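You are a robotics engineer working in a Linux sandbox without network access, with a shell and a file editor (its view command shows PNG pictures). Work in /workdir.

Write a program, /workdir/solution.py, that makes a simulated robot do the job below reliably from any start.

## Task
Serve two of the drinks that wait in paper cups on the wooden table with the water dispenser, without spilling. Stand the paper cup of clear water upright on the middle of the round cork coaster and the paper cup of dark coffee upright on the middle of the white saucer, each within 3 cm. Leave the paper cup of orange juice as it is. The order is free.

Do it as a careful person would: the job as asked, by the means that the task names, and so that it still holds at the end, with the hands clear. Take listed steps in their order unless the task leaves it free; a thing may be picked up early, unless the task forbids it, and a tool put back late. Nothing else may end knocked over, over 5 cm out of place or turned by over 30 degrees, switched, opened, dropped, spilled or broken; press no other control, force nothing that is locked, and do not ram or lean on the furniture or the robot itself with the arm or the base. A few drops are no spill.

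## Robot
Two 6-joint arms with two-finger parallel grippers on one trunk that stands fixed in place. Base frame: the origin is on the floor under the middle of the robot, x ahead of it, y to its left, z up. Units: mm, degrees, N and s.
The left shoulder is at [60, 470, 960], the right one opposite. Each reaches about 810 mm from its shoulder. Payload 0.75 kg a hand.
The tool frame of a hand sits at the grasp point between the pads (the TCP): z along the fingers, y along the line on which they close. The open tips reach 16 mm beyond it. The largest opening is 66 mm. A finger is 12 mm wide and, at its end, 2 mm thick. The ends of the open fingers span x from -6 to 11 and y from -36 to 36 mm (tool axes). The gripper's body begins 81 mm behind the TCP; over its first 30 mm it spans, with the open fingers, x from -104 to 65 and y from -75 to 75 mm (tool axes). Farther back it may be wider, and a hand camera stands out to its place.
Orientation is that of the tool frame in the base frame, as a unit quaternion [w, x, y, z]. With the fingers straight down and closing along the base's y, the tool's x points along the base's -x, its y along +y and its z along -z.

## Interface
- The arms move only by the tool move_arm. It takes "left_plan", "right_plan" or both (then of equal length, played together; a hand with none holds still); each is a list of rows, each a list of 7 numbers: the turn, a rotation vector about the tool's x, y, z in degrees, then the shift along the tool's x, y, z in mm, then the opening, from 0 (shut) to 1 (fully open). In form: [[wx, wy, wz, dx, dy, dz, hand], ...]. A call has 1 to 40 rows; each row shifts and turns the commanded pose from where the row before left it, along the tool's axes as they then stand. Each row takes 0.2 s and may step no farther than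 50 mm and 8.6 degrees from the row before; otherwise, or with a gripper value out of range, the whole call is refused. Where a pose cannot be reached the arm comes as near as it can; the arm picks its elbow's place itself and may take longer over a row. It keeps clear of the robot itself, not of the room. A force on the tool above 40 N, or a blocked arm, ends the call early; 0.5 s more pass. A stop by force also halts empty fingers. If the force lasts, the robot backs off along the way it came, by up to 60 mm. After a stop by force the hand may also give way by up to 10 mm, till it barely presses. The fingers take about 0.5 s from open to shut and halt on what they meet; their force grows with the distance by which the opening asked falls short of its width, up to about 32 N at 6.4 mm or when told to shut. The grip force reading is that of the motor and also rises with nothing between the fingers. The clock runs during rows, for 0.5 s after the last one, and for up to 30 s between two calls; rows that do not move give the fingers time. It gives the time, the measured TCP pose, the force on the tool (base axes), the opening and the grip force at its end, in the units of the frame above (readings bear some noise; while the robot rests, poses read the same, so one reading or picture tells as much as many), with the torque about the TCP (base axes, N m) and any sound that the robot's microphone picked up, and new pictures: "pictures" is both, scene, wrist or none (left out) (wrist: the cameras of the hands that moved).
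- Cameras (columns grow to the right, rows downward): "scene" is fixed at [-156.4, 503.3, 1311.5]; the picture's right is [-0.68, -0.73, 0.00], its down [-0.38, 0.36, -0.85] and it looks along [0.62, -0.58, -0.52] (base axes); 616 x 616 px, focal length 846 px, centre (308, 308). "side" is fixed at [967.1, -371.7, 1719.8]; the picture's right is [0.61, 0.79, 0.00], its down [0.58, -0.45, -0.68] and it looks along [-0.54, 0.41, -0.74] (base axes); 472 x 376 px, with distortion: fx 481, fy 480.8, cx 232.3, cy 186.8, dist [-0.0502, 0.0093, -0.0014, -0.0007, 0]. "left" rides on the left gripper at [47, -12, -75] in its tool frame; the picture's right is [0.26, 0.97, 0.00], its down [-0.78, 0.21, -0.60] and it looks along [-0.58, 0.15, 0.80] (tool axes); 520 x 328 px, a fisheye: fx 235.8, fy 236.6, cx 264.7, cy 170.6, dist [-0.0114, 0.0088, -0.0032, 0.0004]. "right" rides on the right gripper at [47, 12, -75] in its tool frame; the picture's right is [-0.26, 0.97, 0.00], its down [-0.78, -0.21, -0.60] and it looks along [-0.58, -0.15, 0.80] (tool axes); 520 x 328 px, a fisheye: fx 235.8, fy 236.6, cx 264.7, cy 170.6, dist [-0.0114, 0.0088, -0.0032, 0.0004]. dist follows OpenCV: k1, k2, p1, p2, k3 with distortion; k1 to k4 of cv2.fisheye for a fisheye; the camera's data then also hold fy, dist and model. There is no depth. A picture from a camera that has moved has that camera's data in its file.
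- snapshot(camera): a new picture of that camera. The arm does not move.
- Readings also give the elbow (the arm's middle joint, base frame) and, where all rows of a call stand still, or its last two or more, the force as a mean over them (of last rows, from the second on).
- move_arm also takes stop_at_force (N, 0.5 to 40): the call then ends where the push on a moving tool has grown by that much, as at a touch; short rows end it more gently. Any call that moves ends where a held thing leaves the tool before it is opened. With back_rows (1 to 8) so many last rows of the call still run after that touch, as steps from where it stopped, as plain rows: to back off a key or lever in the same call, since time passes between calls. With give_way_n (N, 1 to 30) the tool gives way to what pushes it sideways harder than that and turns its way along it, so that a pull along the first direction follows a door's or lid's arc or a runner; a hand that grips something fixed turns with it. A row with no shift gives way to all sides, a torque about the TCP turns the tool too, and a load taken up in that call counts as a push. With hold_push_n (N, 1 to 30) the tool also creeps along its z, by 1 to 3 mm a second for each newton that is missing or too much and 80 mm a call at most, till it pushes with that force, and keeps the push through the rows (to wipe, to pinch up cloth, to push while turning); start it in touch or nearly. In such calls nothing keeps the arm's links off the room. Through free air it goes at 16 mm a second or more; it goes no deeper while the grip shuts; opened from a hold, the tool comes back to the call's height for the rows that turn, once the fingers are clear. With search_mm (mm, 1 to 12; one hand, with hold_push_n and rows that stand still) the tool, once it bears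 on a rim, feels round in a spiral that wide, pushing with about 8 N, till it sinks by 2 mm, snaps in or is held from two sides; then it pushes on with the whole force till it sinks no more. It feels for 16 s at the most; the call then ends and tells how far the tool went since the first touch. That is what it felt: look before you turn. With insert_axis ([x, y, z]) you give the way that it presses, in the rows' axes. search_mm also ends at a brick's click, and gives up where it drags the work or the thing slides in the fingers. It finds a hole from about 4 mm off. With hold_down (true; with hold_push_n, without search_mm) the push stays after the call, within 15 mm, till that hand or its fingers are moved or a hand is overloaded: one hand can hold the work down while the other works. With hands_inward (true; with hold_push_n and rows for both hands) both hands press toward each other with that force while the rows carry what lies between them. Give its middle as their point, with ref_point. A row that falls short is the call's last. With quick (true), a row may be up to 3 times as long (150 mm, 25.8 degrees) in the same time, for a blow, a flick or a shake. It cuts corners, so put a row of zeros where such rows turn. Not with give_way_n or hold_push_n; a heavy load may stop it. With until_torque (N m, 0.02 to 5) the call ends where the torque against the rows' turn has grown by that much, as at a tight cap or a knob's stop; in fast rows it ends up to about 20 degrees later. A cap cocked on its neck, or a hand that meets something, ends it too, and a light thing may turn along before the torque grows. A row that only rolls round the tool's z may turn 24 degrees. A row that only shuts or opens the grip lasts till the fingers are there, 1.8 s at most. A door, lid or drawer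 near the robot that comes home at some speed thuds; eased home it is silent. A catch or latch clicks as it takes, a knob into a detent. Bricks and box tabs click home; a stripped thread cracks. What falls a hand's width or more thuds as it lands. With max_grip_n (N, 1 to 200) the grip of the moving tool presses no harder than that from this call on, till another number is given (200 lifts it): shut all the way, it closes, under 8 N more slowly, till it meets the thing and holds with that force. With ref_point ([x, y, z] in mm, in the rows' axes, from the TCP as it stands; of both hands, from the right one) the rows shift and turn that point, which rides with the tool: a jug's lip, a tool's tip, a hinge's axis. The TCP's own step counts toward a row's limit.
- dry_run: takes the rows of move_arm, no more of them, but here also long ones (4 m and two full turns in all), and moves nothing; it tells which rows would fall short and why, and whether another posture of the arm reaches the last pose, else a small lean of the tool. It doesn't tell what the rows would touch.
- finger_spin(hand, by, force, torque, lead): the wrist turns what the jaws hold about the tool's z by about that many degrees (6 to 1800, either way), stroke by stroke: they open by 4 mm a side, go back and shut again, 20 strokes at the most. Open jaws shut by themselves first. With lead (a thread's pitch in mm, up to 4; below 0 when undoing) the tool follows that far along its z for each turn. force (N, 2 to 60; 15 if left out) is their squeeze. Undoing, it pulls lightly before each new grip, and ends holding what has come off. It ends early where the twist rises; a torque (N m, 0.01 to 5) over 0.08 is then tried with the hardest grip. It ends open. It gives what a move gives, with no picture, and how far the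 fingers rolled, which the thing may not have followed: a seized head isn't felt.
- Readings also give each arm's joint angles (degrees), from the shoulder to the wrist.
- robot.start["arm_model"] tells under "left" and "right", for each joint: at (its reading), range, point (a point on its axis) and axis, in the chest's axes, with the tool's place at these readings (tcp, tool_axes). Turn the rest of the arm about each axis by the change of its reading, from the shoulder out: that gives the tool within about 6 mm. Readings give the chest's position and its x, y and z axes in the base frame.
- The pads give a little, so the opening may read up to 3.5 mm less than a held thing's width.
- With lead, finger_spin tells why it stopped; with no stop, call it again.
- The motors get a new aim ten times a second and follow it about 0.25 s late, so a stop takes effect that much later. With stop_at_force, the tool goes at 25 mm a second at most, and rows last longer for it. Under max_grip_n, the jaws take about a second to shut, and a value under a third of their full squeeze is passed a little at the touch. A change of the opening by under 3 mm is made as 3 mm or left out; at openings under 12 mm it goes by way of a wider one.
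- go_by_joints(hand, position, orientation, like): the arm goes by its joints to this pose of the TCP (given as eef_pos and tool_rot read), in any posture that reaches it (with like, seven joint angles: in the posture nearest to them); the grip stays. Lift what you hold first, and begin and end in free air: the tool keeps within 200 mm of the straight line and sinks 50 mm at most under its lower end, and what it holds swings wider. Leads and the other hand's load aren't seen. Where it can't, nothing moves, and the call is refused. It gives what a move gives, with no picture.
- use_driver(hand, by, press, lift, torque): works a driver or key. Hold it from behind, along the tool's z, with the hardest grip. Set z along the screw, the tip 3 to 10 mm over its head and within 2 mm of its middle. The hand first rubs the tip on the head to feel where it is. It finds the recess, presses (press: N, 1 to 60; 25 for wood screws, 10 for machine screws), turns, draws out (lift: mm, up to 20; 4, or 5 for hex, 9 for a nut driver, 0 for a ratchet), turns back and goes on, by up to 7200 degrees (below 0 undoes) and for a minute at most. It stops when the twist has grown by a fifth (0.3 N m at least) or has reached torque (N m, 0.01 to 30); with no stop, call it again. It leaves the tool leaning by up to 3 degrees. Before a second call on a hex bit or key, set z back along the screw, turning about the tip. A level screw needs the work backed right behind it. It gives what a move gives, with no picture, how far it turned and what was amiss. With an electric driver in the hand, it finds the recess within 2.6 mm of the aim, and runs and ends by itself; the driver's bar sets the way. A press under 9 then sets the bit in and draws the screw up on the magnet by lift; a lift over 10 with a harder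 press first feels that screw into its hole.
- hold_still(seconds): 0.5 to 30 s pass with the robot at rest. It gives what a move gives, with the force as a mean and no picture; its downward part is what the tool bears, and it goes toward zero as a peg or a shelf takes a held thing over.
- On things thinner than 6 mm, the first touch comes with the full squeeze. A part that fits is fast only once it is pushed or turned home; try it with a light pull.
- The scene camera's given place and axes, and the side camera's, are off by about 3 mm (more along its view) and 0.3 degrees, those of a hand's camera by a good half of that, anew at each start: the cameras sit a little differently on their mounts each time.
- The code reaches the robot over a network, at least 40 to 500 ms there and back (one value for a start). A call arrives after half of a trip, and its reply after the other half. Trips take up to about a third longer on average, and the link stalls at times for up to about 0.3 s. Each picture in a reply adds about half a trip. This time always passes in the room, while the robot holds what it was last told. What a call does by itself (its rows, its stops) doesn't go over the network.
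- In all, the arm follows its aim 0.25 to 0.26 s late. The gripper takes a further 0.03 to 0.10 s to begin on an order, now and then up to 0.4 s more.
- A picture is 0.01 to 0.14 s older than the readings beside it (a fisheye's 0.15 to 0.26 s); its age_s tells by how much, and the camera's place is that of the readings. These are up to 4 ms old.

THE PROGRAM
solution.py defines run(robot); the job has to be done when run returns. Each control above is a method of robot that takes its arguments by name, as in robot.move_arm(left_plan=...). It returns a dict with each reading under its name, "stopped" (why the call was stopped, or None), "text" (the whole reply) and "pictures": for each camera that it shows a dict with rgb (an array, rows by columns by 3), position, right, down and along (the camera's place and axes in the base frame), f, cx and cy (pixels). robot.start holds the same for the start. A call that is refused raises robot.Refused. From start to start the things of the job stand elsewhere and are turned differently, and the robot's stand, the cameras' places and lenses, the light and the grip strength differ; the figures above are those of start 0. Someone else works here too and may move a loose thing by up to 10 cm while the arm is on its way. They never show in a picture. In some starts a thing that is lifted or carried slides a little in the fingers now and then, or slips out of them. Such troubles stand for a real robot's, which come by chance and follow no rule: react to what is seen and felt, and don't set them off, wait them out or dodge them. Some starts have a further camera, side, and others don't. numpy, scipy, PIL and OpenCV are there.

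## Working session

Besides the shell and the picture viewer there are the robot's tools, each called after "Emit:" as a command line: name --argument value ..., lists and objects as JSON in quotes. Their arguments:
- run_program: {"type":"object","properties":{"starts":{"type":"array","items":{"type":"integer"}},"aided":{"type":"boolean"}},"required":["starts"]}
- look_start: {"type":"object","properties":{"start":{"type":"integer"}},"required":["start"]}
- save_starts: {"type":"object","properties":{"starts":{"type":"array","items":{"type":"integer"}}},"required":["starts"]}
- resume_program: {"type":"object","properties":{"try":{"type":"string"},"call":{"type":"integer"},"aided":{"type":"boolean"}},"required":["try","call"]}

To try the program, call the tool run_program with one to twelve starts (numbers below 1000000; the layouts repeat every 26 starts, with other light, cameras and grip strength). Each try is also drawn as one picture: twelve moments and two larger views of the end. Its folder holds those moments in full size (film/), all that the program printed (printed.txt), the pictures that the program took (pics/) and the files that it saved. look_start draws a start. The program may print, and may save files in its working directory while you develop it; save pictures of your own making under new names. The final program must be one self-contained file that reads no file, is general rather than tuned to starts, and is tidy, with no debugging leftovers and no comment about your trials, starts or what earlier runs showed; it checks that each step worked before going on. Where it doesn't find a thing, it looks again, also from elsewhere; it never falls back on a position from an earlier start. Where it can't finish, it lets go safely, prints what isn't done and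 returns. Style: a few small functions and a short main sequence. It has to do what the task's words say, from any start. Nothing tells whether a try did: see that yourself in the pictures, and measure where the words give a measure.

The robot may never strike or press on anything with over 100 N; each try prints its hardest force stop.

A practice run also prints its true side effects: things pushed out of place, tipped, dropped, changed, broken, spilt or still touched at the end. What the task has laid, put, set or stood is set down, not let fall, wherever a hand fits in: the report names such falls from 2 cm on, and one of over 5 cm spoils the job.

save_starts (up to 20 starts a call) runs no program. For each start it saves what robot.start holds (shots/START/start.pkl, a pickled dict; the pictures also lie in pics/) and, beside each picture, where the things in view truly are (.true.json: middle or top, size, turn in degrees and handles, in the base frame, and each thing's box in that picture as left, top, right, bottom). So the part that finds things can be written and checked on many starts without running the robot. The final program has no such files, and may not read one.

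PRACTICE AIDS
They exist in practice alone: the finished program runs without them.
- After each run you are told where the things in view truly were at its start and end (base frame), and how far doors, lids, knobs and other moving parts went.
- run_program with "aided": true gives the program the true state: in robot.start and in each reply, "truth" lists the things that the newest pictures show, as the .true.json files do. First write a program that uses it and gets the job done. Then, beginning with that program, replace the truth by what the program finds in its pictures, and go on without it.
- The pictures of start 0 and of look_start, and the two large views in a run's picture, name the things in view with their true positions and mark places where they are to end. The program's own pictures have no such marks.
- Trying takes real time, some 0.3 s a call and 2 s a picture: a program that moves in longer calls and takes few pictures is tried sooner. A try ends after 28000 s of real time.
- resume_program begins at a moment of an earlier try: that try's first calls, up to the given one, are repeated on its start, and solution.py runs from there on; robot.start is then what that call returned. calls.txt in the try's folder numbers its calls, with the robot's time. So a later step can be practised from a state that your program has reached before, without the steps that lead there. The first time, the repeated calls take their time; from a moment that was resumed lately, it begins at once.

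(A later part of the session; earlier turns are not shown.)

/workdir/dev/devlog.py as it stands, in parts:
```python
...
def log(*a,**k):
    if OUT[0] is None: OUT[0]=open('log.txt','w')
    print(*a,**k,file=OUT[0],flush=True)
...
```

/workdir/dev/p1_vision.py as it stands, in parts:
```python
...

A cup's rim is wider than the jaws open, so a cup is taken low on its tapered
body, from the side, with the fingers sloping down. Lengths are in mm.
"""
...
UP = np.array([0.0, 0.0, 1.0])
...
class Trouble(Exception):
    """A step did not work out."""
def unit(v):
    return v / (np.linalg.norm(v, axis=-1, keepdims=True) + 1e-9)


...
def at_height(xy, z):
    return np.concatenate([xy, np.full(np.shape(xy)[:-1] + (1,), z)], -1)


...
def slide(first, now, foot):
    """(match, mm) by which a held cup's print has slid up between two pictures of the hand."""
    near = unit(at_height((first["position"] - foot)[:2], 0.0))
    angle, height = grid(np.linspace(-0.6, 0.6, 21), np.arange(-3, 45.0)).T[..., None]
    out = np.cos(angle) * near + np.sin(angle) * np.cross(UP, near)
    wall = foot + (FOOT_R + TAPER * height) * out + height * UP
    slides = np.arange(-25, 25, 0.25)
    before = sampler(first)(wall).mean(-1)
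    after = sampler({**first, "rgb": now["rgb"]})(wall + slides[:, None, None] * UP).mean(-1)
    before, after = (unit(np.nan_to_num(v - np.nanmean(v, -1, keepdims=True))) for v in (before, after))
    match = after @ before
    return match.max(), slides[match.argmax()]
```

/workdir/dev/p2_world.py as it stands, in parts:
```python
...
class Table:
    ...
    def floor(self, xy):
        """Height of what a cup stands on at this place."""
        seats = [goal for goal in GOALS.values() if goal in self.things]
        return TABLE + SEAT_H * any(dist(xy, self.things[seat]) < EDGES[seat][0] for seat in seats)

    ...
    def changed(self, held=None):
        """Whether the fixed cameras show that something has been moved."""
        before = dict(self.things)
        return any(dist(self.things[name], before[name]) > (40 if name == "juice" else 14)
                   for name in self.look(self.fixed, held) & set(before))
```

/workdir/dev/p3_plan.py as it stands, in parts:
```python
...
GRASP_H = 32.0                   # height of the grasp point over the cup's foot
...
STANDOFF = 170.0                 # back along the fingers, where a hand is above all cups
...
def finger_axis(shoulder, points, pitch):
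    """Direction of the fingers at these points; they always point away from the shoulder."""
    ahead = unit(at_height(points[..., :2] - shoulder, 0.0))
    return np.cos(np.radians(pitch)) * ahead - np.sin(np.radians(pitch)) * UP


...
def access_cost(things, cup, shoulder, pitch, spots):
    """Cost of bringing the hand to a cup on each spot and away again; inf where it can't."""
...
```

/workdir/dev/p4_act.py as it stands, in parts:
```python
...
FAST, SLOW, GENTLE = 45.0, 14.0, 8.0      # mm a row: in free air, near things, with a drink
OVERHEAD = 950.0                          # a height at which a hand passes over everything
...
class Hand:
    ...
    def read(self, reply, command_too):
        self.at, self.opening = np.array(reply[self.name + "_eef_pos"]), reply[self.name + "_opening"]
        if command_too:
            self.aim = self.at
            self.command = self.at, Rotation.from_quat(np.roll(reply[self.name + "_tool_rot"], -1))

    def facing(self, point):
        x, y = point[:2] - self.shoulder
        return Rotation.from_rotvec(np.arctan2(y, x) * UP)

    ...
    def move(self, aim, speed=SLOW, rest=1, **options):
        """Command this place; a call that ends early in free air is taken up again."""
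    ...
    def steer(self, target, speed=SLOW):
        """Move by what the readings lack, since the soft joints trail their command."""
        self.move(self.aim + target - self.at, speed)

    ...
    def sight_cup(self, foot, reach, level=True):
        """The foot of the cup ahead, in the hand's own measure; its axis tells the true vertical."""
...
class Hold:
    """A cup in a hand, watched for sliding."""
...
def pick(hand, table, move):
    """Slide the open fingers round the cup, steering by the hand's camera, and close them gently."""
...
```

```bash
cd /workdir; cat dev/p3_plan.py; cat dev/p4_act.py
```

```text
from p2_world import *  # DEV


# ---------------------------------------------------------------- planning

GRASP_H = 32.0                   # height of the grasp point over the cup's foot
PITCHES = (38.0, 44.0, 50.0)     # slope of the fingers; flatter clears the rim better
STANDOFF = 170.0                 # back along the fingers, where a hand is above all cups
SERVED = 24.0                    # from the middle of the coaster or saucer, at most
TRUNK_X, TRUNK_Z = 170.0, 850.0  # front and top of the robot's own platform
# The open hand as spheres in the tool frame: x, y, z, radius.
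HAND = np.array([[x, side * y, z, r] for side in (-1, 1) for x, y, z, r in [
    (2, 35, 8, 8), (2, 41, -15, 14), (2, 50, -40, 21), (2, 54, -62, 24), (0, 52, -92, 27),
    (0, 18, -92, 28), (50, 10, -80, 16), (0, 0, -135, 34), (0, 0, -185, 36)]], float)
Move = namedtuple("Move", "cup hand pitch to")


def finger_axis(shoulder, points, pitch):
    """Direction of the fingers at these points; they always point away from the shoulder."""
    ahead = unit(at_height(points[..., :2] - shoulder, 0.0))
    return np.cos(np.radians(pitch)) * ahead - np.sin(np.radians(pitch)) * UP


def gaps(shoulder, pitch, path, cups):
    """Least gap along paths of the grasp point (..., steps, 3): to the cups, to the trunk."""
    z = finger_axis(shoulder, path, pitch)
    y = unit(np.cross(UP, z))
    balls = path[..., None, :] + HAND[:, :3] @ np.stack([np.cross(y, z), y, z], -2)

    def gap(beside, top):
        over = (balls[..., 2] - top).clip(0)
        return (np.where(over > 0, np.hypot(beside.clip(0), over), beside) - HAND[:, 3]).min((-1, -2))
    to_cups = np.full(path.shape[:-2], np.inf)
    for cup in cups:
        to_cups = np.minimum(to_cups, gap(dist(balls, cup) - 37, TABLE + 86))
    return to_cups, gap(balls[..., 0] - TRUNK_X, TRUNK_Z)


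def other_cups(things, cup):
    return [xy for name, xy in things.items() if name != cup and KINDS[name] == "cup"]


def access_cost(things, cup, shoulder, pitch, spots):
    """Cost of bringing the hand to a cup on each spot and away again; inf where it can't."""
    grasp = at_height(spots, TABLE + GRASP_H)[:, None]
    path = grasp - np.linspace(0, STANDOFF, 9)[:, None] * finger_axis(shoulder, grasp, pitch)
    to_cups, to_trunk = gaps(shoulder, pitch, path, other_cups(things, cup))
    slack = 748 - 1.7 * (pitch - PITCHES[0]) - dist(spots, shoulder)
    cost = ((30 - to_cups).clip(0) / 18) ** 2 + ((20 - to_trunk).clip(0) / 20) ** 2 + ((55 - slack).clip(0) / 25) ** 2
    return np.where((to_cups > 2) & (to_trunk > 0) & (slack > 0), cost, np.inf)


def carry_gap(things, cup, shoulder, pitch, spots):
    """Least gap to the other cups on a low, straight carry to each spot."""
    line = things[cup] + np.linspace(0, 1, 14)[:, None] * (spots[:, None] - things[cup])
    others = other_cups(things, cup)
    to_cups, _ = gaps(shoulder, pitch, at_height(line, TABLE + GRASP_H + 15), others)
    return np.min([to_cups] + [dist(line, xy).min(-1) - 74 for xy in others], axis=0)


def free_spots(things, cup, places):
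    """Bare places for a cup to wait, between places where things were seen to stand."""
    hull = cv2.convexHull(np.float32(0.92 * np.array(places) + 0.08 * np.mean(places, axis=0)))
    spots = np.array([xy for xy in AREA[::10, ::10].reshape(-1, 2)
                      if cv2.pointPolygonTest(hull, xy.tolist(), False) >= 0]).reshape(-1, 2)
    for name, xy in things.items():
        if name != cup:
            spots = spots[dist(spots, xy) > {"saucer": 125, "coaster": 92, "juice": 125}.get(name, 105)]
    return spots


def unserved(things):
    return [cup for cup, goal in GOALS.items() if dist(things[cup], things[goal]) > SERVED]


def options(table, things, shoulders, held):
    """(cost, move) of the moves that can be made now; with held, only those of that cup and grasp."""
    for cup in [held.cup] if held else GOALS:
        nudges = np.concatenate([np.zeros((1, 2)), 6 * circle(8)[:, :2], 12 * circle(8)[:, :2]])
        spots = np.concatenate([things[GOALS[cup]] + nudges, free_spots(things, cup, table.places)])
        base = 1 + dist(spots, things[cup]) / 1000
        base[:len(nudges)] += dist(nudges, [0, 0]) / 10
        best = {}
        for hand, pitch in [(held.hand, held.pitch)] if held else itertools.product(shoulders, PITCHES):
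            args = things, cup, shoulders[hand], pitch
            cost = base + access_cost(*args, spots) + (pitch - PITCHES[0]) / 20 + table.setbacks[cup, hand, pitch]
            cost += 0 if held else access_cost(*args, things[cup][None])
            cost += 2 * np.clip((22 - carry_gap(*args, spots)) / 14, 0, 1)
            for i in [cost[:len(nudges)].argmin(), *range(len(nudges), len(spots))]:
                key = max(i, len(nudges) - 1)
                if cost[i] < best.get(key, [np.inf])[0]:
                    best[key] = cost[i], Move(cup, hand, pitch, spots[i])
        yield from best.values()


def plan(table, shoulders, held=None):
    """The cheapest list of moves that serves both cups (A*), or None."""
    count = itertools.count()
    queue = [(0, next(count), 0, table.things, [])]
    for _ in range(400):
        if not queue:
            break
        _, _, spent, state, moves = heapq.heappop(queue)
        if not unserved(state) and (moves or not held):
            return moves
        for cost, move in options(table, state, shoulders, None if moves else held):
            after = {**state, move.cup: move.to}
            guess = spent + cost + 1.6 * len(unserved(after))
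            heapq.heappush(queue, (guess, next(count), spent + cost, after, moves + [move]))
    return None
from p3_plan import *  # DEV


# ---------------------------------------------------------------- moving

FAST, SLOW, GENTLE = 45.0, 14.0, 8.0      # mm a row: in free air, near things, with a drink
OVERHEAD = 950.0                          # a height at which a hand passes over everything
PARK = (10, 370)                          # degrees inward and mm from the shoulder
LOOKOUTS = ((30, 450), (50, 520))
STRETCHED = 680.0                         # from here out, the joints' friction can read as a push
DROOP = 15.0                              # by which a rising hand trails its command
GRIP_N = 6.0
CLEAR = 25.0                              # of a carried cup over what it passes


class Hand:
    """One arm. Its fingers point away from the shoulder, which keeps the wrist from flipping."""

    def __init__(self, robot, name):
        self.robot, self.name, self.grip, self.pitch = robot, name, 1.0, 90.0
        self.shoulder = np.add(robot.start["arm_model"][name]["point"][1], robot.start["chest position"])[:2]
        self.leans = []                   # the true vertical as its camera saw it, in the facing frame
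        self.read(robot.start, True)

    def read(self, reply, command_too):
        self.at, self.opening = np.array(reply[self.name + "_eef_pos"]), reply[self.name + "_opening"]
        if command_too:
            self.aim = self.at
            self.command = self.at, Rotation.from_quat(np.roll(reply[self.name + "_tool_rot"], -1))

    def facing(self, point):
        x, y = point[:2] - self.shoulder
        return Rotation.from_rotvec(np.arctan2(y, x) * UP)

    def levelling(self):
        """The turn from the hand's read attitude to its true one, in the facing frame."""
        return Rotation.from_rotvec(np.cross(np.median(self.leans or [UP], axis=0), UP))

    def attitude(self):
        """The attitude, in the facing frame, that truly gives the fingers their slope and level pads."""
        roll, tip, _ = self.levelling().as_rotvec(degrees=True)
        roll /= np.cos(np.radians(self.pitch))
        return Rotation.from_euler("YZ", [90 + self.pitch - tip, -roll], degrees=True)

    def rows(self, aim, speed, rest):
        """Rows that take the commanded pose there on a straight line, easing in and out."""
        start, first = self.aim, self.facing(self.aim).inv() * self.command[1]
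        swing = (first.inv() * self.attitude()).as_rotvec()
        angle = np.linalg.norm(swing) + (self.facing(aim) * self.facing(start).inv()).magnitude()
        count = min(int(1.6 * max(np.linalg.norm(aim - start) / speed, np.degrees(angle) / 6)) + 2, 40 - rest)
        rows = []
        for share in [*(1 - np.cos(np.linspace(0, np.pi, count + 1)[1:])) / 2] + [1] * rest:
            point = start + share * (aim - start)
            turn = self.facing(point) * first * Rotation.from_rotvec(share * swing)
            into_tool = self.command[1].inv()
            step = (into_tool * turn).as_rotvec(degrees=True), into_tool.apply(point - self.command[0])
            rows.append([*np.concatenate(step).tolist(), self.grip])
            self.aim, self.command = point, (point, turn)
        return rows

    def reaches(self, *aims):
        """Whether the arm could go through these places without meeting the robot's body."""
        ghost = copy.copy(self)
        rows = [row for aim in aims for row in ghost.rows(aim, SLOW, 0)]
        return "fall short" not in self.robot.dry_run(**{self.name + "_plan": rows})["text"]

    def move(self, aim, speed=SLOW, rest=1, **options):
        """Command this place; a call that ends early in free air is taken up again."""
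        droop = np.clip(self.aim[2] - self.at[2], 0, 25) * UP
        for tries_left in (2, 1, 0):
            reply = self.robot.move_arm(**{self.name + "_plan": self.rows(aim, speed, rest)}, **options)
            stopped, short = reply["stopped"], "short by" in reply["text"]
            self.read(reply, stopped or short)
            if stopped:
                self.aim = self.at + droop        # a stop slackens the command; the hand must not sink
                if not tries_left or dist(self.at, self.shoulder) < STRETCHED or "force" not in stopped:
                    raise Trouble(f"the {self.name} arm was {stopped}")
            elif not short:
                return

    def steer(self, target, speed=SLOW):
        """Move by what the readings lack, since the soft joints trail their command."""
        self.move(self.aim + target - self.at, speed)

    def hover(self, inward, radius):
        """Wait high over the table, fingers down."""
        heading = np.radians(inward) * -np.sign(self.shoulder[1])
        aim = at_height(self.shoulder + radius * np.array([np.cos(heading), np.sin(heading)]), OVERHEAD + 30)
        if np.linalg.norm(aim - self.aim) < 1:
            return
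        self.leans, self.pitch = [], 80.0
        turn = self.facing(aim) * self.attitude()
        try:
            reply = self.robot.go_by_joints(hand=self.name, position=aim.tolist(), like=[0, 0, 0, 100, 0, 65, 0],
                                            orientation=np.roll(turn.as_quat(), 1).tolist())
        except self.robot.Refused:
            return self.move(aim, FAST)
        self.aim, self.command = aim, (aim, turn)
        self.read(reply, reply["stopped"])

    def view(self):
        """A picture of the hand's camera, its pose turned level about the grasp point."""
        cam = self.robot.snapshot(camera=self.name)["pictures"][self.name]
        level = self.facing(self.at) * self.levelling() * self.facing(self.at).inv()
        return {**cam, **{axis: level.apply(cam[axis]) for axis in ("right", "down", "along")},
                "position": self.at + level.apply(cam["position"] - self.at)}

    def sight_cup(self, foot, reach, level=True):
        """The foot of the cup ahead, in the hand's own measure; its axis tells the true vertical."""
        score, foot, axis = fit_cup(self.view(), foot, reach)
        if score < (0.45 if reach > 10 else 0.3):
            log("  cup fit", score)  # DEV
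            raise Trouble("the cup is not where it was")
        unlevel = (self.facing(self.at) * self.levelling()).inv()
        middle = unlevel.apply(foot + 40 * axis - self.at)
        self.leans += [unlevel.apply(axis)] * level
        log("  cup fit %.2f" % score, "foot-tcp", self.levelling().apply(middle) - 40 * UP, "lean", np.degrees(unlevel.apply(axis)[:2]))  # DEV
        return self.at + (self.facing(self.at) * self.levelling()).apply(middle) - 40 * UP


class Hold:
    """A cup in a hand, watched for sliding."""

    def __init__(self, hand, foot, place):
        self.hand, self.first, self.first_foot, self.slid = hand, hand.view(), foot, 0.0
        inward = hand.facing(hand.at).inv()
        self.below, self.error = inward.apply(foot - hand.at), inward.apply(foot - place)
        log("  error", self.error)  # DEV

    def foot(self):
        """The cup's foot, in the hand's own measure."""
        return self.hand.at + self.hand.facing(self.hand.at).apply(self.below) + self.slid * UP

    def own(self, xy, z):
        """A place of the table in the hand's own measure."""
        return at_height(xy, z) + self.hand.facing(xy).apply(self.error)

    def place(self):
        """The place of the table that the cup is at."""
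        return self.foot() - self.hand.facing(self.hand.at).apply(self.error)

    def check(self):
        """A new picture, if it shows the cup still in the fingers."""
        cam = self.hand.view()
        match, self.slid = slide(self.first, cam, self.first_foot)
        log("  hold match %.2f slid %.2f" % (match, self.slid), "open", self.hand.opening, "place", self.place())  # DEV
        if self.hand.opening < 25:
            raise Trouble("the cup slipped out of the fingers")
        return cam

    def bring(self, xy, up=0.0):
        """Move the cup over this place of the table, and up by so much."""
        self.hand.steer(self.hand.at + self.own(xy, self.place()[2] + up) - self.foot(), GENTLE)
        self.check()

    def rise(self, height):
        """Lift the cup till its foot is about this high over the table."""
        xy = self.place()[:2]
        for _ in range(6):
            lack = TABLE + height - self.place()[2]
            if lack < 3:
                return
            self.bring(xy, lack)
        raise Trouble("the cup does not rise")


# ---------------------------------------------------------------- the job

def survey(table, hands):
    """Clear the view and find everything, from elsewhere if need be."""
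    for hand in hands.values():
        hand.hover(*PARK)
    wanted = {*GOALS, *GOALS.values()} if table.things else set(KINDS)
    wanted -= table.look(table.fixed)
    for hand in hands.values():
        for lookout in (PARK, *LOOKOUTS):
            if wanted:
                hand.hover(*lookout)
                wanted -= table.look([*table.fixed, hand.name])
        hand.hover(*PARK)
    if wanted - {"juice"}:
        raise Trouble("can't find the " + " or the ".join(sorted(wanted)))


def pick(hand, table, move):
    """Slide the open fingers round the cup, steering by the hand's camera, and close them gently."""
    xy = table.things[move.cup]
    place = foot = at_height(xy, table.floor(xy))
    hand.pitch = move.pitch

    def station(back):
        axis = finger_axis(hand.shoulder, foot, hand.pitch)
        return foot + GRASP_H * UP - 4 * unit(axis * [1, 1, 0]) - back * axis
    hand.move(at_height(station(STANDOFF)[:2], OVERHEAD), FAST)
    hand.move(station(STANDOFF))
    for back, reach in ((120, 48), (80, 15), (45, 9), (22, 6), (0, 6)):
        if back in (120, 45) and table.changed():
            raise Trouble("something has been moved")
        foot = hand.sight_cup(foot, reach)
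        for _ in range(3 if back < 45 else 0):
            aside = hand.facing(hand.at).inv().apply(foot - hand.at)[1]
            if abs(aside) > 1.5:
                hand.steer(hand.at + hand.facing(hand.at).apply([0, aside, 0]))
        hand.steer(station(back))
    foot = hand.sight_cup(foot, 6, False)
    if np.linalg.norm(station(0) - hand.at) > 11:
        raise Trouble("the fingers did not get round the cup")
    hand.grip = 0.0
    hand.move(hand.aim, rest=18, max_grip_n=GRIP_N)
    if not 25 < hand.opening < 62:
        raise Trouble("the fingers did not get hold of the cup")
    return Hold(hand, foot, place)


def carry_height(things, move, shoulder, end):
    """How high the cup's foot has to be on its way to this place."""
    if carry_gap(things, move.cup, shoulder, move.pitch, end[None])[0] < 8:
        return RIM_H + SEAT_H + CLEAR
    over_saucer = dist(np.linspace(things[move.cup], end), things["saucer"]).min() < 125
    return CLEAR + (EDGES["saucer"][1] if over_saucer else SEAT_H)


def carry(hold, table, move, shoulders):
    """Carry the cup low and in short legs, minding moved things; gives the move as it ended."""
    for _ in range(12):
        here = table.things[move.cup] = hold.place()[:2]
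        left = dist(here, move.to)
        end = here + (move.to - here) / max(1, np.ceil(left / 110))
        hold.rise(carry_height(table.things, move, hold.hand.shoulder, end))
        hold.bring(end)
        table.things[move.cup] = hold.place()[:2]
        if table.changed(move.cup):
            moves = plan(table, shoulders, move)
            log("  replan", moves)  # DEV
            if not moves:
                raise Trouble("something has been moved into the way")
            move = moves[0]
        elif left <= 110:
            return move
    raise Trouble("the cup does not get there")


def sight_goal(hold, table, cup):
    """Make sure that the coaster or saucer is under the cup, and correct the hand's measure by it."""
    goal = GOALS[cup]
    guess = hold.own(table.things[goal], TABLE)
    score, seen = fit_disc(hold.check(), goal, guess, 36)
    ahead, aside, _ = hold.hand.facing(guess).inv().apply(seen - guess)
    log("  disc %.2f" % score, "seen-guess", hold.hand.facing(guess).inv().apply(seen - guess))  # DEV
    if score > 0.25:
        hold.error += [ahead - np.clip(ahead, -5, 5), aside, 0]       # the camera judges range less well
    elif goal not in table.look(table.fixed, cup):
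        raise Trouble(f"the {goal} is not where it was")


def landing(hold, xy, floor, leeway):
    """The place, up to leeway ahead of this one, where the hand gets down and away clear of the trunk."""
    hand = hold.hand
    for nudge in np.arange(0, leeway + 1, 3):
        low = hand.at + hold.own(xy + [nudge - 2, 0], floor) - hold.foot() + 4 * UP
        out = low + (DROOP - 8) * UP
        if hand.reaches(low, out, out - 80 * finger_axis(hand.shoulder, out, hand.pitch)):
            log("  nudge", nudge)  # DEV
            return xy + [nudge, 0]
    raise Trouble("the hand can't get down there")


def set_down(hold, xy, floor):
    """Lower the cup till it is seen to stand: its print then slides up in the fingers."""
    hanging = []
    for _ in range(14):
        gap, pushed = hold.place()[2] - floor, hold.slid - min(hanging[-3:], default=np.inf)
        if pushed > 1.2 and gap < 12 or gap < -15:
            return
        if pushed > 4:
            raise Trouble("the cup meets something on its way down")
        hanging.append(hold.slid)
        hold.bring(xy, -np.clip(0.6 * (gap - 4), 3, 40))
    if gap > 8:
        raise Trouble("the cup does not come down")


def deliver(hold, table, move, shoulders):
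    """Take the held cup to its place and stand it down."""
    move = carry(hold, table, move, shoulders)
    offset = dist(move.to, table.things[GOALS[move.cup]])
    if offset < SERVED:
        sight_goal(hold, table, move.cup)
    floor = table.floor(move.to)
    xy = table.things[move.cup] = landing(hold, move.to, floor, SERVED - 3 - offset * (offset < SERVED))
    hold.bring(xy)
    set_down(hold, xy, floor)


def shift_cup(hand, table, move, shoulders):
    """One planned move; if it fails on the way, the cup goes back to where it stood."""
    way_back = move._replace(to=table.things[move.cup])
    hold = pick(hand, table, move)
    try:
        deliver(hold, table, move, shoulders)
    except Trouble:
        if hand.opening > 25:
            try:
                deliver(hold, table, way_back, shoulders)
            except Trouble:
                set_down(hold, hold.place()[:2], table.floor(hold.place()))
        raise


def withdraw(hand):
    """Open the fingers and draw them back the way they point, then up."""
    if hand.grip < 1:
        hand.grip = 1.0
        hand.move(hand.aim, rest=3)
    start = hand.at
    back = max(0.0, STANDOFF - (start[2] - TABLE - GRASP_H) / np.sin(np.radians(hand.pitch)))
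    hand.move(hand.aim + DROOP * UP)
    hand.move(hand.aim - back * finger_axis(hand.shoulder, hand.aim, hand.pitch))
    if dist(hand.at, start) < 0.4 * back - 10:
        raise Trouble(f"the {hand.name} hand can't get clear of the cup")
    hand.move(at_height(hand.aim[:2], OVERHEAD), FAST)


def serve(table, hands):
    """Look, plan and make one move at a time, till a look shows both cups served."""
    shoulders = {name: hand.shoulder for name, hand in hands.items()}
    survey(table, hands)
    for _ in range(12):
        moves = plan(table, shoulders)
        log("PLAN", moves)  # DEV
        if not moves:
            return
        move = moves[0]
        try:
            shift_cup(hands[move.hand], table, move, shoulders)
        except Trouble as trouble:
            print(f"Moving the {move.cup}: {trouble}.")
            table.setbacks[move[:3]] += 0.4
        withdraw(hands[move.hand])
        survey(table, hands)


def run(robot):
    table = Table(robot)
    try:
        serve(table, {name: Hand(robot, name) for name in ("left", "right")})
    except (Trouble, robot.Refused) as trouble:
        print(f"Not done: {trouble}.")
        return
    for cup, goal in GOALS.items():
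        print(f"The {cup} is{' not' * (cup in unserved(table.things))} on the {goal}.")
```

```bash
cd /workdir; for f in dev/stub.py dev/devlog.py dev/digest.py dev/t_plan.py dev/exp3.py solution.py; do echo "### $f"; cat $f; done; ls; ls dev
```

```text
### dev/stub.py
import sys; sys.path.append('/workdir/dev')
import p4_act, devlog
def run(robot):
    spy = devlog.Spy(robot)
    try: p4_act.run(spy)
    finally: spy.save()
### dev/devlog.py
import numpy as np, pickle, time
np.set_printoptions(suppress=True, precision=1, linewidth=200)
OUT=[None]
def log(*a,**k):
    if OUT[0] is None: OUT[0]=open('log.txt','w')
    print(*a,**k,file=OUT[0],flush=True)
class Spy:
    """Wraps the robot: logs calls and true state; strips the truth from what the program gets."""
    def __init__(s,robot):
        s.robot=robot; s.start={k:v for k,v in robot.start.items() if k!='truth'}; s.Refused=robot.Refused; s.calls=[('start',{},robot.start)]; s.last={}
        s.truth(robot.start)
    def truth(s,r):
        o=[]
        for t in r.get('truth') or []:
            if 'centre' not in t or 'size' not in t: continue
            v=(tuple(t['centre']),t.get('tilt'))
            if v not in s.last.setdefault(t['name'],[]):
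                s.last[t['name']].append(v); o.append('%s %s tilt %s'%(t['name'],list(t['centre']),t.get('tilt')))
        if o: log('        TRUE',' | '.join(o))
    def __getattr__(s,name):
        def call(**k):
            r=getattr(s.robot,name)(**k); s.calls.append((name,k,r)); n=len(s.calls)-1
            if name in('move_arm','go_by_joints'):
                h=k.get('hand') or ('left' if 'left_plan' in k else 'right'); rows=np.array(k.get(h+'_plan',np.zeros((0,7))))
                extra=[l for l in r['text'].split('\n') if 'short' in l or 'heard' in l or 'sound' in l or 'microphone' in l]
                log('#%d t%.1f'%(n,r['time']),h[0].upper(),len(rows),'rows d',rows[:,3:6].sum(0),'at',np.array(r[h+'_eef_pos']),'open',r[h+'_opening'],r[h+'_finger_force'],'F',np.array(r[h+'_contact_force']),'j456',np.array(r[h+'_joint angles'])[4:],r['stopped'] or '',extra or '')
            elif name=='snapshot': log('#%d'%n,end='')
            s.truth(r)
            return {k:v for k,v in r.items() if k!='truth'}
        return call
    def save(s): pickle.dump(s.calls,open('log.pkl','wb'))
### dev/digest.py
import sys,re,glob,numpy as np
for d in sys.argv[1:]:
    L=open(d+'/log.txt').read().split('\n'); print('==',d,open(d+'/printed.txt').read().strip().replace('\n',' | ')[-400:])
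    fits=[];holds=[];tilts=[]
    def flush():
        if fits or holds: print('     fits',fits,'match min',min([h[0] for h in holds],default=None),'slid',[h[1] for i,h in enumerate(holds) if i==0 or h[1]!=holds[i-1][1]],'open',sorted({round(h[2]) for h in holds}),'tilt',max(tilts,default=None))
        fits.clear();holds.clear();tilts.clear()
    for l in L:
        l=re.sub(' +',' ',l)
        if l.startswith('PLAN') or 'replan' in l:
            flush(); print('  ',re.sub(r"Move\(cup=|hand=|pitch=|to=array|'|\.0\b|[()]",'',l)[:200])
        m=re.search(r'cup fit ([\d.-]+)',l)
        if m: fits.append(round(float(m[1]),2))
        m=re.search(r'hold match ([\d.-]+) slid ([\d.-]+) open ([\d.]+)',l)
        if m: holds.append(tuple(map(float,m.groups())))
        tilts+= [int(t) for t in re.findall(r'paper cup \[[^\]]*\] tilt (\d+)',l)]
        if l.startswith(' disc'): print('    ',l)
        m=re.match(r'#\d+ t.*j456 \[[^\]]*\] (.+)',l)
        if m and m[1].strip(): print('     !',l[:14],m[1][:230])
    flush()
### dev/t_plan.py
from p3_plan import *
from t_juice import world
import time,sys
np.set_printoptions(suppress=True,precision=0,linewidth=170)
SH={'left':np.array([60,470.]),'right':np.array([60,-470.])}
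class T:
    def __init__(s,w,extra=()): s.things=w; s.places=list(w.values())+list(extra); s.setbacks=Counter()
def show(w,P):
    o=[]; w=dict(w)
    for m in P or []:
        a=(w,m.cup,SH[m.hand],m.pitch); off=dist(m.to,w[GOALS[m.cup]])
        o.append('%s/%s/%d %s r%d>%d c%.1f,%.1f g%d'%(m.cup[0],m.hand[0].upper(),m.pitch,'goal+%d'%off if off<20 else m.to,dist(w[m.cup],SH[m.hand]),dist(m.to,SH[m.hand]),access_cost(*a,w[m.cup][None])[0],access_cost(*a,m.to[None])[0],carry_gap(*a,m.to[None])[0]))
        w[m.cup]=m.to
    return ' | '.join(o)
if __name__=='__main__':
    for n in range(26):
        w=world(n); t=time.time(); P=plan(T(w),SH)
        print(n,'%.1fs'%(time.time()-t),show(w,P))
### dev/exp3.py
"""Cycles of grasp, carry, set down at a given pinch height; logs the true slide and tilt."""
from p4_act import *
import p4_act, devlog
recs=[]
def run(robot, PITCH, H, DEPTH, N=8, GRIP=6.0, LIFT=31):
    spy=devlog.Spy(robot)
    try: body(spy,PITCH,H,DEPTH,N,GRIP,LIFT)
    except Trouble as t: print('trouble',t)
    finally: spy.save(); import pickle; pickle.dump(recs,open('recs.pkl','wb'))
def body(robot,PITCH,H,DEPTH,N,GRIP,LIFT):
    hands={n:Hand(robot,n) for n in('left','right')}; table=Table(robot); survey(table,hands)
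    hand=hands['left']; xy=table.things['coffee']; foot=at_height(xy,TABLE); hand.pitch=PITCH
    def true():
        T=[t for t in robot.calls[-1][2]['truth'] if t['name']=='paper cup' and 'centre' in t]
        if not T: return np.zeros(3),-1
        t=min(T,key=lambda t:dist(t['centre'],hand.at)); return np.array(t['centre'],float),t.get('tilt')
    def station(back,h,depth):
        axis=finger_axis(hand.shoulder,foot,hand.pitch)
        return foot+h*UP+depth*unit(axis*[1,1,0])-back*axis
    hand.move(at_height(station(STANDOFF,36,0)[:2],OVERHEAD),FAST); hand.move(station(STANDOFF,36,0))
    for back,reach in((120,48),(80,15),(45,9),(22,6),(0,6)):
        foot=hand.sight_cup(foot,reach)
        for _ in range(3 if back<45 else 0):
            aside=hand.facing(hand.at).inv().apply(foot-hand.at)[1]
            if abs(aside)>1.5: hand.steer(hand.at+hand.facing(hand.at).apply([0,aside,0]))
        hand.steer(station(back,min(H,36),DEPTH))
    foot=hand.sight_cup(foot,6,False)
    if N==0:
        for _ in range(4):
            if np.linalg.norm(station(0,H,DEPTH)-hand.at)>2.5: hand.steer(station(0,H,DEPTH),GENTLE)
        hand.grip=0.0; o=[]
        for g in np.arange(3,12.1,0.5):
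            hand.move(hand.aim,rest=18 if g==3 else 6,max_grip_n=float(g)); r=robot.calls[-1][2]
            o.append('%.1f:%.1f'%(g,hand.opening))
            if 'crack' in r['text']: o.append('CRACK'); break
        print(' '.join(o))
    for cyc in range(N):
        for _ in range(4):
            if np.linalg.norm(station(0,H,DEPTH)-hand.at)>2.5: hand.steer(station(0,H,DEPTH),GENTLE)
        hand.grip=0.0; hand.move(hand.aim,rest=10,max_grip_n=GRIP)
        rel=hand.facing(hand.at).inv().apply(hand.at-foot)
        c0,t0=true(); a0=hand.at.copy(); off0=hand.facing(a0).inv().apply(c0-a0); out=[]; op=hand.opening; recs.append(('first',hand.view(),foot.copy(),hand.at.copy()))
        def note():
            c,t=true(); d=hand.facing(hand.at).inv().apply(c-hand.at)-off0
            if t>3 or d[2]<-3 or (cyc%5==0 and len(out)==2): recs.append(('now',hand.view(),d,t,hand.at.copy()))
            out.append('%+d/%+d/%d'%(round(d[0]),round(d[2]),t)); return d,t
        for _ in range(3):
            if a0[2]+LIFT-hand.at[2]>3: hand.steer(a0+LIFT*UP,GENTLE)
        note()
        side=hand.facing(a0).apply([-20,70,0])
        for tgt in (side,0*side):
            hand.steer(at_height((a0+tgt)[:2],hand.at[2]),GENTLE); d,t=note()
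        if t>40: print(cyc,'rel',rel.round(),'open',op,out,'TIPPED'); return
        for _ in range(12):
            c,t=true(); gap=hand.at[2]+d[2]-a0[2]
            if gap<-1.5: break
            hand.steer(at_height(a0[:2],hand.at[2]-max(3,0.6*(gap-2))),GENTLE)
        note()
        robot.move_arm(left_plan=[[0]*6+[float(g)] for g in np.repeat(np.arange(hand.opening-4,66,3.2)/66,3)]+[[0]*6+[1.0]]*2); hand.grip=1.0; hand.move(hand.aim,rest=0)
        if max(int(o.split('/')[2]) for o in out)>4 or min(int(o.split('/')[1]) for o in out)<-4 or cyc==N-1: print(cyc,'rel',rel.round(),' '.join(out),'end',true()[1])
        foot=foot+true()[0]-c0
        foot=hand.sight_cup(foot,6,False)
### solution.py
import sys; sys.path.append('/workdir/dev')
import exp3
def run(robot): exp3.run(robot, 34, 48, -4, 0)
dev
pics
runs
shots
solution.py
start0
view
__pycache__
common.py
devlog.py
digest.py
exp.py
exp2.py
exp3.py
find.pkl
fit0.py
p1_vision.py
p2_world.py
p3_plan.py
p4_act.py
p4_old.py
stub.py
t_disc.py
t_find.py
t_force.py
t_juice.py
t_plan.py
t_rep.py
t_sign.py
t_slip.py
t_slip2.py
t_touch.py
```

```bash
cd /workdir/dev && python - <<'E'
import re
p=open('p3_plan.py').read()
p=p.replace('''GRASP_H = 32.0                   # height of the grasp point over the cup's foot
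PITCHES = (38.0, 44.0, 50.0)     # slope of the fingers; flatter clears the rim better
''','''GRASP_H = 47.0                   # over the cup's foot: above its centre of mass, so that it hangs upright
ENTRY_H = 37.0                   # where the cup is narrow enough for the fingers to pass with ease
PITCHES = (34.0, 39.0, 44.0)     # slope of the fingers; flatter clears the rim better
''')
p=p.replace('''def access_cost(things, cup, shoulder, pitch, spots):
    """Cost of bringing the hand to a cup on each spot and away again; inf where it can't."""
    grasp = at_height(spots, TABLE + GRASP_H)[:, None]
''','''def access_cost(things, cup, shoulder, pitch, spots, height):
    """Cost of the hand's way to or from a cup on each spot, at this height; inf where it can't go."""
    grasp = at_height(spots, TABLE + height)[:, None]
''')
p=p.replace("slack = 748 - 1.7","slack = 755 - 1.7")
p=p.replace('''            cost = base + access_cost(*args, spots) + (pitch - PITCHES[0]) / 20 + table.setbacks[cup, hand, pitch]
            cost += 0 if held else access_cost(*args, things[cup][None])
''','''            cost = base + (pitch - PITCHES[0]) / 20 + table.setbacks[cup, hand, pitch]
            cost += access_cost(*args, spots, GRASP_H)
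            cost += 0 if held else access_cost(*args, things[cup][None], ENTRY_H)
''')
open('p3_plan.py','w').write(p)
t=open('t_plan.py').read()
t=t.replace("access_cost(*a,w[m.cup][None])[0],access_cost(*a,m.to[None])[0]","access_cost(*a,w[m.cup][None],ENTRY_H)[0],access_cost(*a,m.to[None],GRASP_H)[0]")
open('t_plan.py','w').write(t)
E
python t_plan.py
```

```text
0 0.1s c/L/39 goal+0 r460>400 c0.0,0.1 g93 | w/L/39 goal+0 r622>634 c0.0,0.0 g72
1 0.1s w/R/34 goal+0 r690>579 c0.0,0.0 g96 | c/L/34 goal+0 r503>503 c0.0,0.0 g81
2 0.2s w/R/34 goal+0 r655>485 c0.0,0.0 g190 | c/L/34 goal+0 r541>459 c0.0,0.0 g79
3 0.2s c/L/34 goal+0 r526>477 c0.0,0.0 g102 | w/L/34 goal+0 r677>714 c0.0,1.0 g57
4 4.9s c/L/34 [530. 240.] r572>523 c0.0,0.0 g61 | w/L/39 goal+0 r685>630 c0.1,0.0 g47 | c/L/34 goal+0 r523>484 c0.0,0.0 g72
5 0.1s c/L/34 goal+0 r554>464 c0.0,0.0 g71 | w/L/44 goal+0 r684>678 c0.0,0.0 g68
6 4.4s w/R/34 goal+0 r685>569 c0.0,0.0 g48 | c/L/44 goal+12 r443>417 c0.0,0.6 g70
7 0.1s w/R/34 goal+0 r658>531 c0.0,0.0 g161 | c/L/34 goal+0 r513>545 c0.0,0.0 g99
8 0.1s c/L/34 goal+0 r495>466 c0.0,0.0 g91 | w/R/34 goal+0 r707>578 c0.1,0.0 g81
9 0.1s c/L/34 goal+0 r568>467 c0.0,0.0 g87 | w/L/39 goal+0 r699>680 c0.1,0.2 g61
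10 0.7s c/L/34 [570. 300.] r512>537 c0.0,0.0 g61 | w/L/34 goal+0 r632>657 c0.3,0.0 g31 | c/L/34 goal+0 r537>482 c0.0,0.0 g61
11 11.8s c/L/34 goal+0 r500>444 c0.0,0.0 g126 | w/L/44 [550.  20.] r671>665 c0.0,0.0 g75 | w/R/34 goal+0 r692>672 c0.0,0.0 g107
12 2.6s w/L/44 [570.  40.] r688>667 c0.1,0.0 g43 | c/L/34 goal+0 r538>521 c0.0,0.0 g71 | w/R/34 goal+0 r721>637 c0.7,0.0 g30
13 0.7s c/L/34 goal+0 r534>441 c0.0,0.0 g88 | w/L/34 [570.  20.] r658>680 c0.0,0.1 g66 | w/R/34 goal+0 r707>638 c0.1,0.0 g122
14 0.1s c/L/34 goal+0 r481>500 c0.0,0.0 g99 | w/R/34 goal+0 r705>553 c0.0,0.0 g53
15 4.2s c/L/34 [510. 240.] r499>505 c0.0,0.0 g99 | w/L/39 goal+0 r667>667 c0.1,0.0 g47 | c/L/34 goal+0 r505>515 c0.0,0.0 g78
16 1.2s c/L/34 goal+0 r529>467 c0.0,0.0 g113 | w/L/34 [570.  20.] r696>680 c0.0,0.0 g93 | w/R/34 goal+0 r707>649 c0.1,0.0 g114
17 0.4s c/L/34 goal+0 r520>450 c0.0,0.0 g86 | w/L/34 [550.  40.] r667>651 c0.0,0.0 g65 | w/R/34 goal+0 r707>608 c0.1,0.0 g92
18 0.1s w/R/34 goal+0 r695>543 c0.0,0.0 g89 | c/L/34 goal+0 r518>474 c0.0,0.0 g125
19 0.1s w/L/44 goal+0 r631>667 c0.5,0.0 g41 | c/L/34 goal+0 r472>482 c0.0,0.0 g112
20 0.6s c/L/34 goal+0 r506>417 c0.0,0.1 g70 | w/L/34 [550.  40.] r618>651 c0.0,0.0 g66 | w/R/34 goal+0 r707>626 c0.1,0.0 g123
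21 0.1s w/R/34 goal+0 r700>535 c0.0,0.0 g184 | c/L/34 goal+0 r506>510 c0.0,0.0 g51
22 0.1s c/L/34 goal+0 r552>478 c0.0,0.0 g61 | w/L/44 goal+0 r669>691 c0.0,0.1 g64
23 0.1s c/L/34 goal+0 r473>430 c0.0,0.0 g142 | w/L/39 goal+0 r670>671 c0.0,0.0 g71
24 0.1s w/L/34 goal+0 r695>700 c0.0,0.0 g69 | c/L/34 goal+0 r512>512 c0.0,0.0 g119
25 0.1s w/R/34 goal+0 r698>541 c0.0,0.0 g142 | c/L/34 goal+0 r493>460 c0.0,0.2 g112
```

```bash
cd /workdir/dev && cp p4_act.py p4_low.py && python - <<'E'
p=open('p4_act.py').read()
p=p.replace('''DROOP = 15.0                              # by which a rising hand trails its command
GRIP_N = 6.0
''','''DROOP = 10.0                              # by which a rising hand trails its command
TOUCH_N, GRIP_N = 3.0, 5.5                # the jaws overshoot as they meet the cup, and it is frail
''')
old=p[p.index("def pick(hand"):p.index("def carry_height")]
new='''def pick(hand, table, move):
    """Slide the open fingers round the cup, steering by the hand's camera, and close them gently."""
    xy = table.things[move.cup]
    place = foot = at_height(xy, table.floor(xy))
    hand.pitch = move.pitch

    def station(back, height=ENTRY_H):
        axis = finger_axis(hand.shoulder, foot, hand.pitch)
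        return foot + height * UP - 4 * unit(axis * [1, 1, 0]) - back * axis
    hand.move(at_height(station(STANDOFF)[:2], OVERHEAD), FAST)
    hand.move(station(STANDOFF))
    for back, reach in ((120, 48), (80, 15), (45, 9), (22, 6), (0, 6)):
        if back in (120, 45) and table.changed():
            raise Trouble("something has been moved")
        foot = hand.sight_cup(foot, reach)
        for _ in range(3 if back < 45 else 0):
            aside = hand.facing(hand.at).inv().apply(foot - hand.at)[1]
            if abs(aside) > 1.5:
                hand.steer(hand.at + hand.facing(hand.at).apply([0, aside, 0]))
        hand.steer(station(back))
    foot = hand.sight_cup(foot, 6, False)
    for _ in range(5):
        if np.linalg.norm(station(0, GRASP_H) - hand.at) > 2.5:
            hand.steer(station(0, GRASP_H), GENTLE)
    foot = hand.sight_cup(foot, 6, False)
    log("  grasp rel", hand.facing(hand.at).inv().apply(hand.at - foot))  # DEV
    if np.linalg.norm(station(0, GRASP_H) - hand.at) > 8:
        raise Trouble("the fingers did not get round the cup")
    hand.close()
    if not 25 < hand.opening < 62:
        raise Trouble("the fingers did not get hold of the cup")
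    return Hold(hand, foot, place)


'''
p=p.replace(old,new)
p=p.replace('''    def hover(self, inward''','''    def close(self):
        self.grip = 0.0
        self.move(self.aim, rest=16, max_grip_n=TOUCH_N)
        self.move(self.aim, rest=4, max_grip_n=GRIP_N)

    def open(self):
        """Open little by little, so that a cup that leans settles softly."""
        while self.grip < 1:
            self.grip = min(1.0, max(self.grip, max(self.opening, 48) / 66) + 0.05)
            self.move(self.aim)

    def hover(self, inward''')
p=p.replace('''    if hand.grip < 1:
        hand.grip = 1.0
        hand.move(hand.aim, rest=3)
''','''    hand.open()
''')
p=p.replace("if pushed > 1.2 and gap < 12 or gap < -15:","if pushed > 1.2 and gap < 16 or gap < -15:")
open('p4_act.py','w').write(p)
v=open('p1_vision.py').read()
v=v.replace("np.arange(-3, 45.0)","np.arange(0, 81.0)")
v=v.replace('''A cup's rim is wider than the jaws open, so a cup is taken low on its tapered
body, from the side, with the fingers sloping down. Lengths are in mm.''','''A cup's rim is wider than the jaws open, so a cup is taken by its tapered
body, from the side, with the fingers sloping down. Lengths are in mm.''')
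open('p1_vision.py','w').write(v)
E
cat > build.py <<'E'
import re
out=''
for f in ('p1_vision','p2_world','p3_plan','p4_act'):
    L=[l for l in open('/workdir/dev/'+f+'.py').read().split('\n') if not l.rstrip().endswith('# DEV')]
    out+='\n'.join(L).strip('\n')+'\n\n\n'
out=out.rstrip('\n')+'\n'
open('/workdir/solution.py','w').write(out)
E
cp stub.py ../solution.py; python -c "import p4_act"
```

```text
(no output)
```

Emit:
run_program --starts '[41,43,32]' --aided true

```text
start 41: the program ran to its end; ended at 286 s after 208 calls; force stops 0; side effects: none; picture: runs/021_start41/film.png
truly, at the start (base frame, mm): paper cup middle [593.0, 69.0, 790.0], turned 83.0 degrees; coaster top [488.0, -42.0, 756.0], turned 150.0 degrees; paper cup middle [481.0, 202.0, 790.0], turned 145.0 degrees; saucer top [381.0, 67.0, 756.0], turned 46.0 degrees; coaster middle [488.0, -42.0, 753.0], turned 150.0 degrees; saucer middle [381.0, 67.0, 760.0], turned 46.0 degrees; paper cup middle [619.0, 436.0, 790.0], turned -45.0 degrees; hot tap lever middle [798.0, -29.0, 913.0], turned to -0.0 degrees (shut 0.0, open 13.0)
truly, at the end (base frame, mm): paper cup middle [494.0, -52.0, 796.0], turned 73.0 degrees; coaster top [488.0, -42.0, 756.0], turned 149.0 degrees; paper cup middle [381.0, 57.0, 796.0], turned 122.0 degrees; saucer top [381.0, 67.0, 756.0], turned 45.0 degrees; paper cup middle [619.0, 436.0, 790.0], turned -45.0 degrees; saucer middle [381.0, 67.0, 760.0], turned 45.0 degrees; coaster middle [488.0, -42.0, 753.0], turned 149.0 degrees
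truly, parts that move: hot tap lever turns from 0 (shut) to 13 (open) degrees: -0 at the start, -0 to -0 on the way, -0 at the end; cold tap lever turns from 0 (shut) to 13 (open) degrees: -0 at the start, -0 to -0 on the way, -0 at the end
The coffee is on the saucer.
The water is on the coaster.

start 43: the program ran to its end; ended at 298 s after 200 calls; force stops 0; side effects: none; picture: runs/021_start43/film.png
truly, at the start (base frame, mm): paper cup middle [584.0, 57.0, 790.0], turned 10.0 degrees; coaster top [543.0, -100.0, 756.0], turned 120.0 degrees; paper cup middle [503.0, 196.0, 790.0], turned -172.0 degrees; saucer top [338.0, 115.0, 756.0], turned -45.0 degrees; saucer middle [338.0, 115.0, 760.0], turned -45.0 degrees; coaster middle [543.0, -100.0, 753.0], turned 120.0 degrees; paper cup middle [593.0, 412.0, 790.0], turned -45.0 degrees
truly, at the end (base frame, mm): paper cup middle [544.0, -102.0, 796.0], turned -2.0 degrees; coaster top [543.0, -100.0, 756.0], turned 119.0 degrees; paper cup middle [345.0, 103.0, 796.0], turned 166.0 degrees; paper cup middle [593.0, 412.0, 790.0], turned -45.0 degrees; saucer middle [338.0, 115.0, 760.0], turned -45.0 degrees; coaster middle [543.0, -100.0, 753.0], turned 119.0 degrees
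truly, parts that move: hot tap lever turns from 0 (shut) to 13 (open) degrees: -0 at the start, -0 to -0 on the way, -0 at the end; cold tap lever turns from 0 (shut) to 13 (open) degrees: -0 at the start, -0 to -0 on the way, -0 at the end
The coffee is on the saucer.
The water is on the coaster.

start 32: the program ran to its end; ended at 185 s after 138 calls; force stops 0; side effects: none; picture: runs/021_start32/film.png
truly, at the start (base frame, mm): paper cup middle [475.0, 75.0, 790.0], turned -3.0 degrees; coaster top [376.0, 4.0, 756.0], turned 51.0 degrees; paper cup middle [398.0, 183.0, 790.0], turned 86.0 degrees; saucer top [267.0, 115.0, 756.0], turned -45.0 degrees; coaster middle [376.0, 4.0, 753.0], turned 51.0 degrees; saucer middle [267.0, 115.0, 760.0], turned -45.0 degrees; paper cup middle [521.0, 412.0, 790.0], turned -45.0 degrees; hot tap lever middle [763.0, -65.0, 913.0], turned to -0.0 degrees (shut 0.0, open 13.0)
truly, at the end (base frame, mm): paper cup middle [371.0, 9.0, 796.0], turned 2.0 degrees; coaster top [377.0, 5.0, 756.0], turned 51.0 degrees; paper cup middle [279.0, 117.0, 796.0], turned 68.0 degrees; saucer top [267.0, 115.0, 756.0], turned -45.0 degrees; paper cup middle [521.0, 412.0, 790.0], turned -45.0 degrees; saucer middle [267.0, 115.0, 760.0], turned -45.0 degrees
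truly, parts that move: hot tap lever turns from 0 (shut) to 13 (open) degrees: -0 at the start, -0 to -0 on the way, -0 at the end; cold tap lever turns from 0 (shut) to 13 (open) degrees: -0 at the start, -0 to -0 on the way, -0 at the end
The coffee is on the saucer.
The water is on the coaster.
```

```bash
cd /workdir; python dev/digest.py runs/021_*; grep -h "grasp rel\|nudge\|error" runs/021_*/log.txt
```

```text
== runs/021_start32 The coffee is on the saucer. | The water is on the coaster.
   PLAN [water, right, 34, [378.8, 6.4], coffee, left, 44, [278.1, 120.8]]
      disc 0.29 seen-guess [ 1.8 3. -0. ]
     fits [0.7, 0.7, 0.68, 0.76, 0.53, 0.55, 0.5] match min 0.88 slid [0.0, 0.75, 1.0, 1.25] open [52] tilt 3
   PLAN [coffee, left, 44, [275.9, 120.9]]
      disc 0.43 seen-guess [-2.3 7.6 1.3]
     fits [0.84, 0.85, 0.82, 0.76, 0.76, 0.64, 0.65] match min 0.8 slid [-0.25, 0.0, -0.25, 0.0, 1.5] open [51] tilt 2
   PLAN []
== runs/021_start41 The coffee is on the saucer. | The water is on the coaster.
   PLAN [coffee, left, 34, [530., 260.], water, left, 34, [484.5, -43.3], coffee, left, 34, [382.3, 67.9]]
     fits [0.78, 0.7, 0.77, 0.82, 0.7, 0.48, 0.6] match min 0.74 slid [0.0, -0.25, -0.5, -0.25, 0.25, 0.5, 4.25] open [52, 53] tilt 1
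   PLAN [water, left, 34, [487.9, -44.8], coffee, left, 34, [377. , 63.4]]
      disc 0.23 seen-guess [ 9.4 1.5 -3.6]
     fits [0.7, 0.69, 0.83, 0.66, 0.6, 0.63, 0.6] match min 0.62 slid [0.0, 0.25, -9.75, -9.25, -9.75, -8.5, 7.75, -9.75, -11.75, -10.25] open [52, 54] tilt 9
   PLAN [coffee, left, 34, [376.4, 63.3]]
      disc 0.34 seen-guess [-3.2 2. 0.5]
     fits [0.75, 0.74, 0.79, 0.81, 0.69, 0.57, 0.65] match min 0.69 slid [0.0, 0.25, 0.5, 0.25, 0.0, 1.0, 3.25] open [52] tilt 3
   PLAN []
== runs/021_start43 The coffee is on the saucer. | The water is on the coaster.
   PLAN [coffee, left, 34, [327.2, 115.6], water, left, 34, [550., 40.], water, right, 34, [ 537.5, -101.3]]
      disc 0.40 seen-guess [-0.4 8.1 -0.9]
     fits [0.77, 0.68, 0.77, 0.87, 0.71, 0.52, 0.61] match min 0.32 slid [0.0, -6.0, 24.75, -6.75, -7.0, -6.75, -6.25, -6.5, -5.0] open [53, 54] tilt 11
   PLAN [water, left, 34, [550., 40.], water, right, 34, [ 537.7, -101.5]]
     fits [0.77, 0.76, 0.87, 0.7, 0.65, 0.62, 0.64] match min 0.85 slid [0.0, -2.5, -2.75, -1.5] open [53] tilt 5
   PLAN [water, right, 34, [ 537.8, -101.5]]
      disc 0.22 seen-guess [-10.7 5.4 3.6]
     fits [0.66, 0.68, 0.67, 0.77, 0.65, 0.6, 0.63] match min 0.87 slid [0.0, -0.25, 0.0, 0.5, 0.75, 2.75] open [53, 54] tilt 3
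   PLAN []
  grasp rel [-7.   0.7 51. ]
  error [ -6. -15.  -2.]
  nudge 0.0
  grasp rel [-4.5 -0.5 48.3]
#99  error [  6.4 -30.3   3.6]
  nudge 0.0
  grasp rel [-5.7  0.3 46.4]
#30  error [ 5.8 -8.  -3.9]
  nudge 0.0
  grasp rel [-4.8 -0.2 46.2]
#96  error [ 1.9 -7.3 -3.7]
  nudge 0.0
  grasp rel [-3.  -0.6 45.5]
#163  error [ 3.8 -9.5 -3.2]
  nudge 0.0
  grasp rel [-4.7  0.7 47.7]
#29  error [10.1  4.3 -6.3]
  nudge 0.0
  grasp rel [-3.6 -1.1 46.2]
#93  error [ 7.9  6.1 -7.2]
  nudge 0.0
  grasp rel [-2.2 -1.6 50.9]
#154  error [  5.4 -10.4  -1.2]
  nudge 0.0
```

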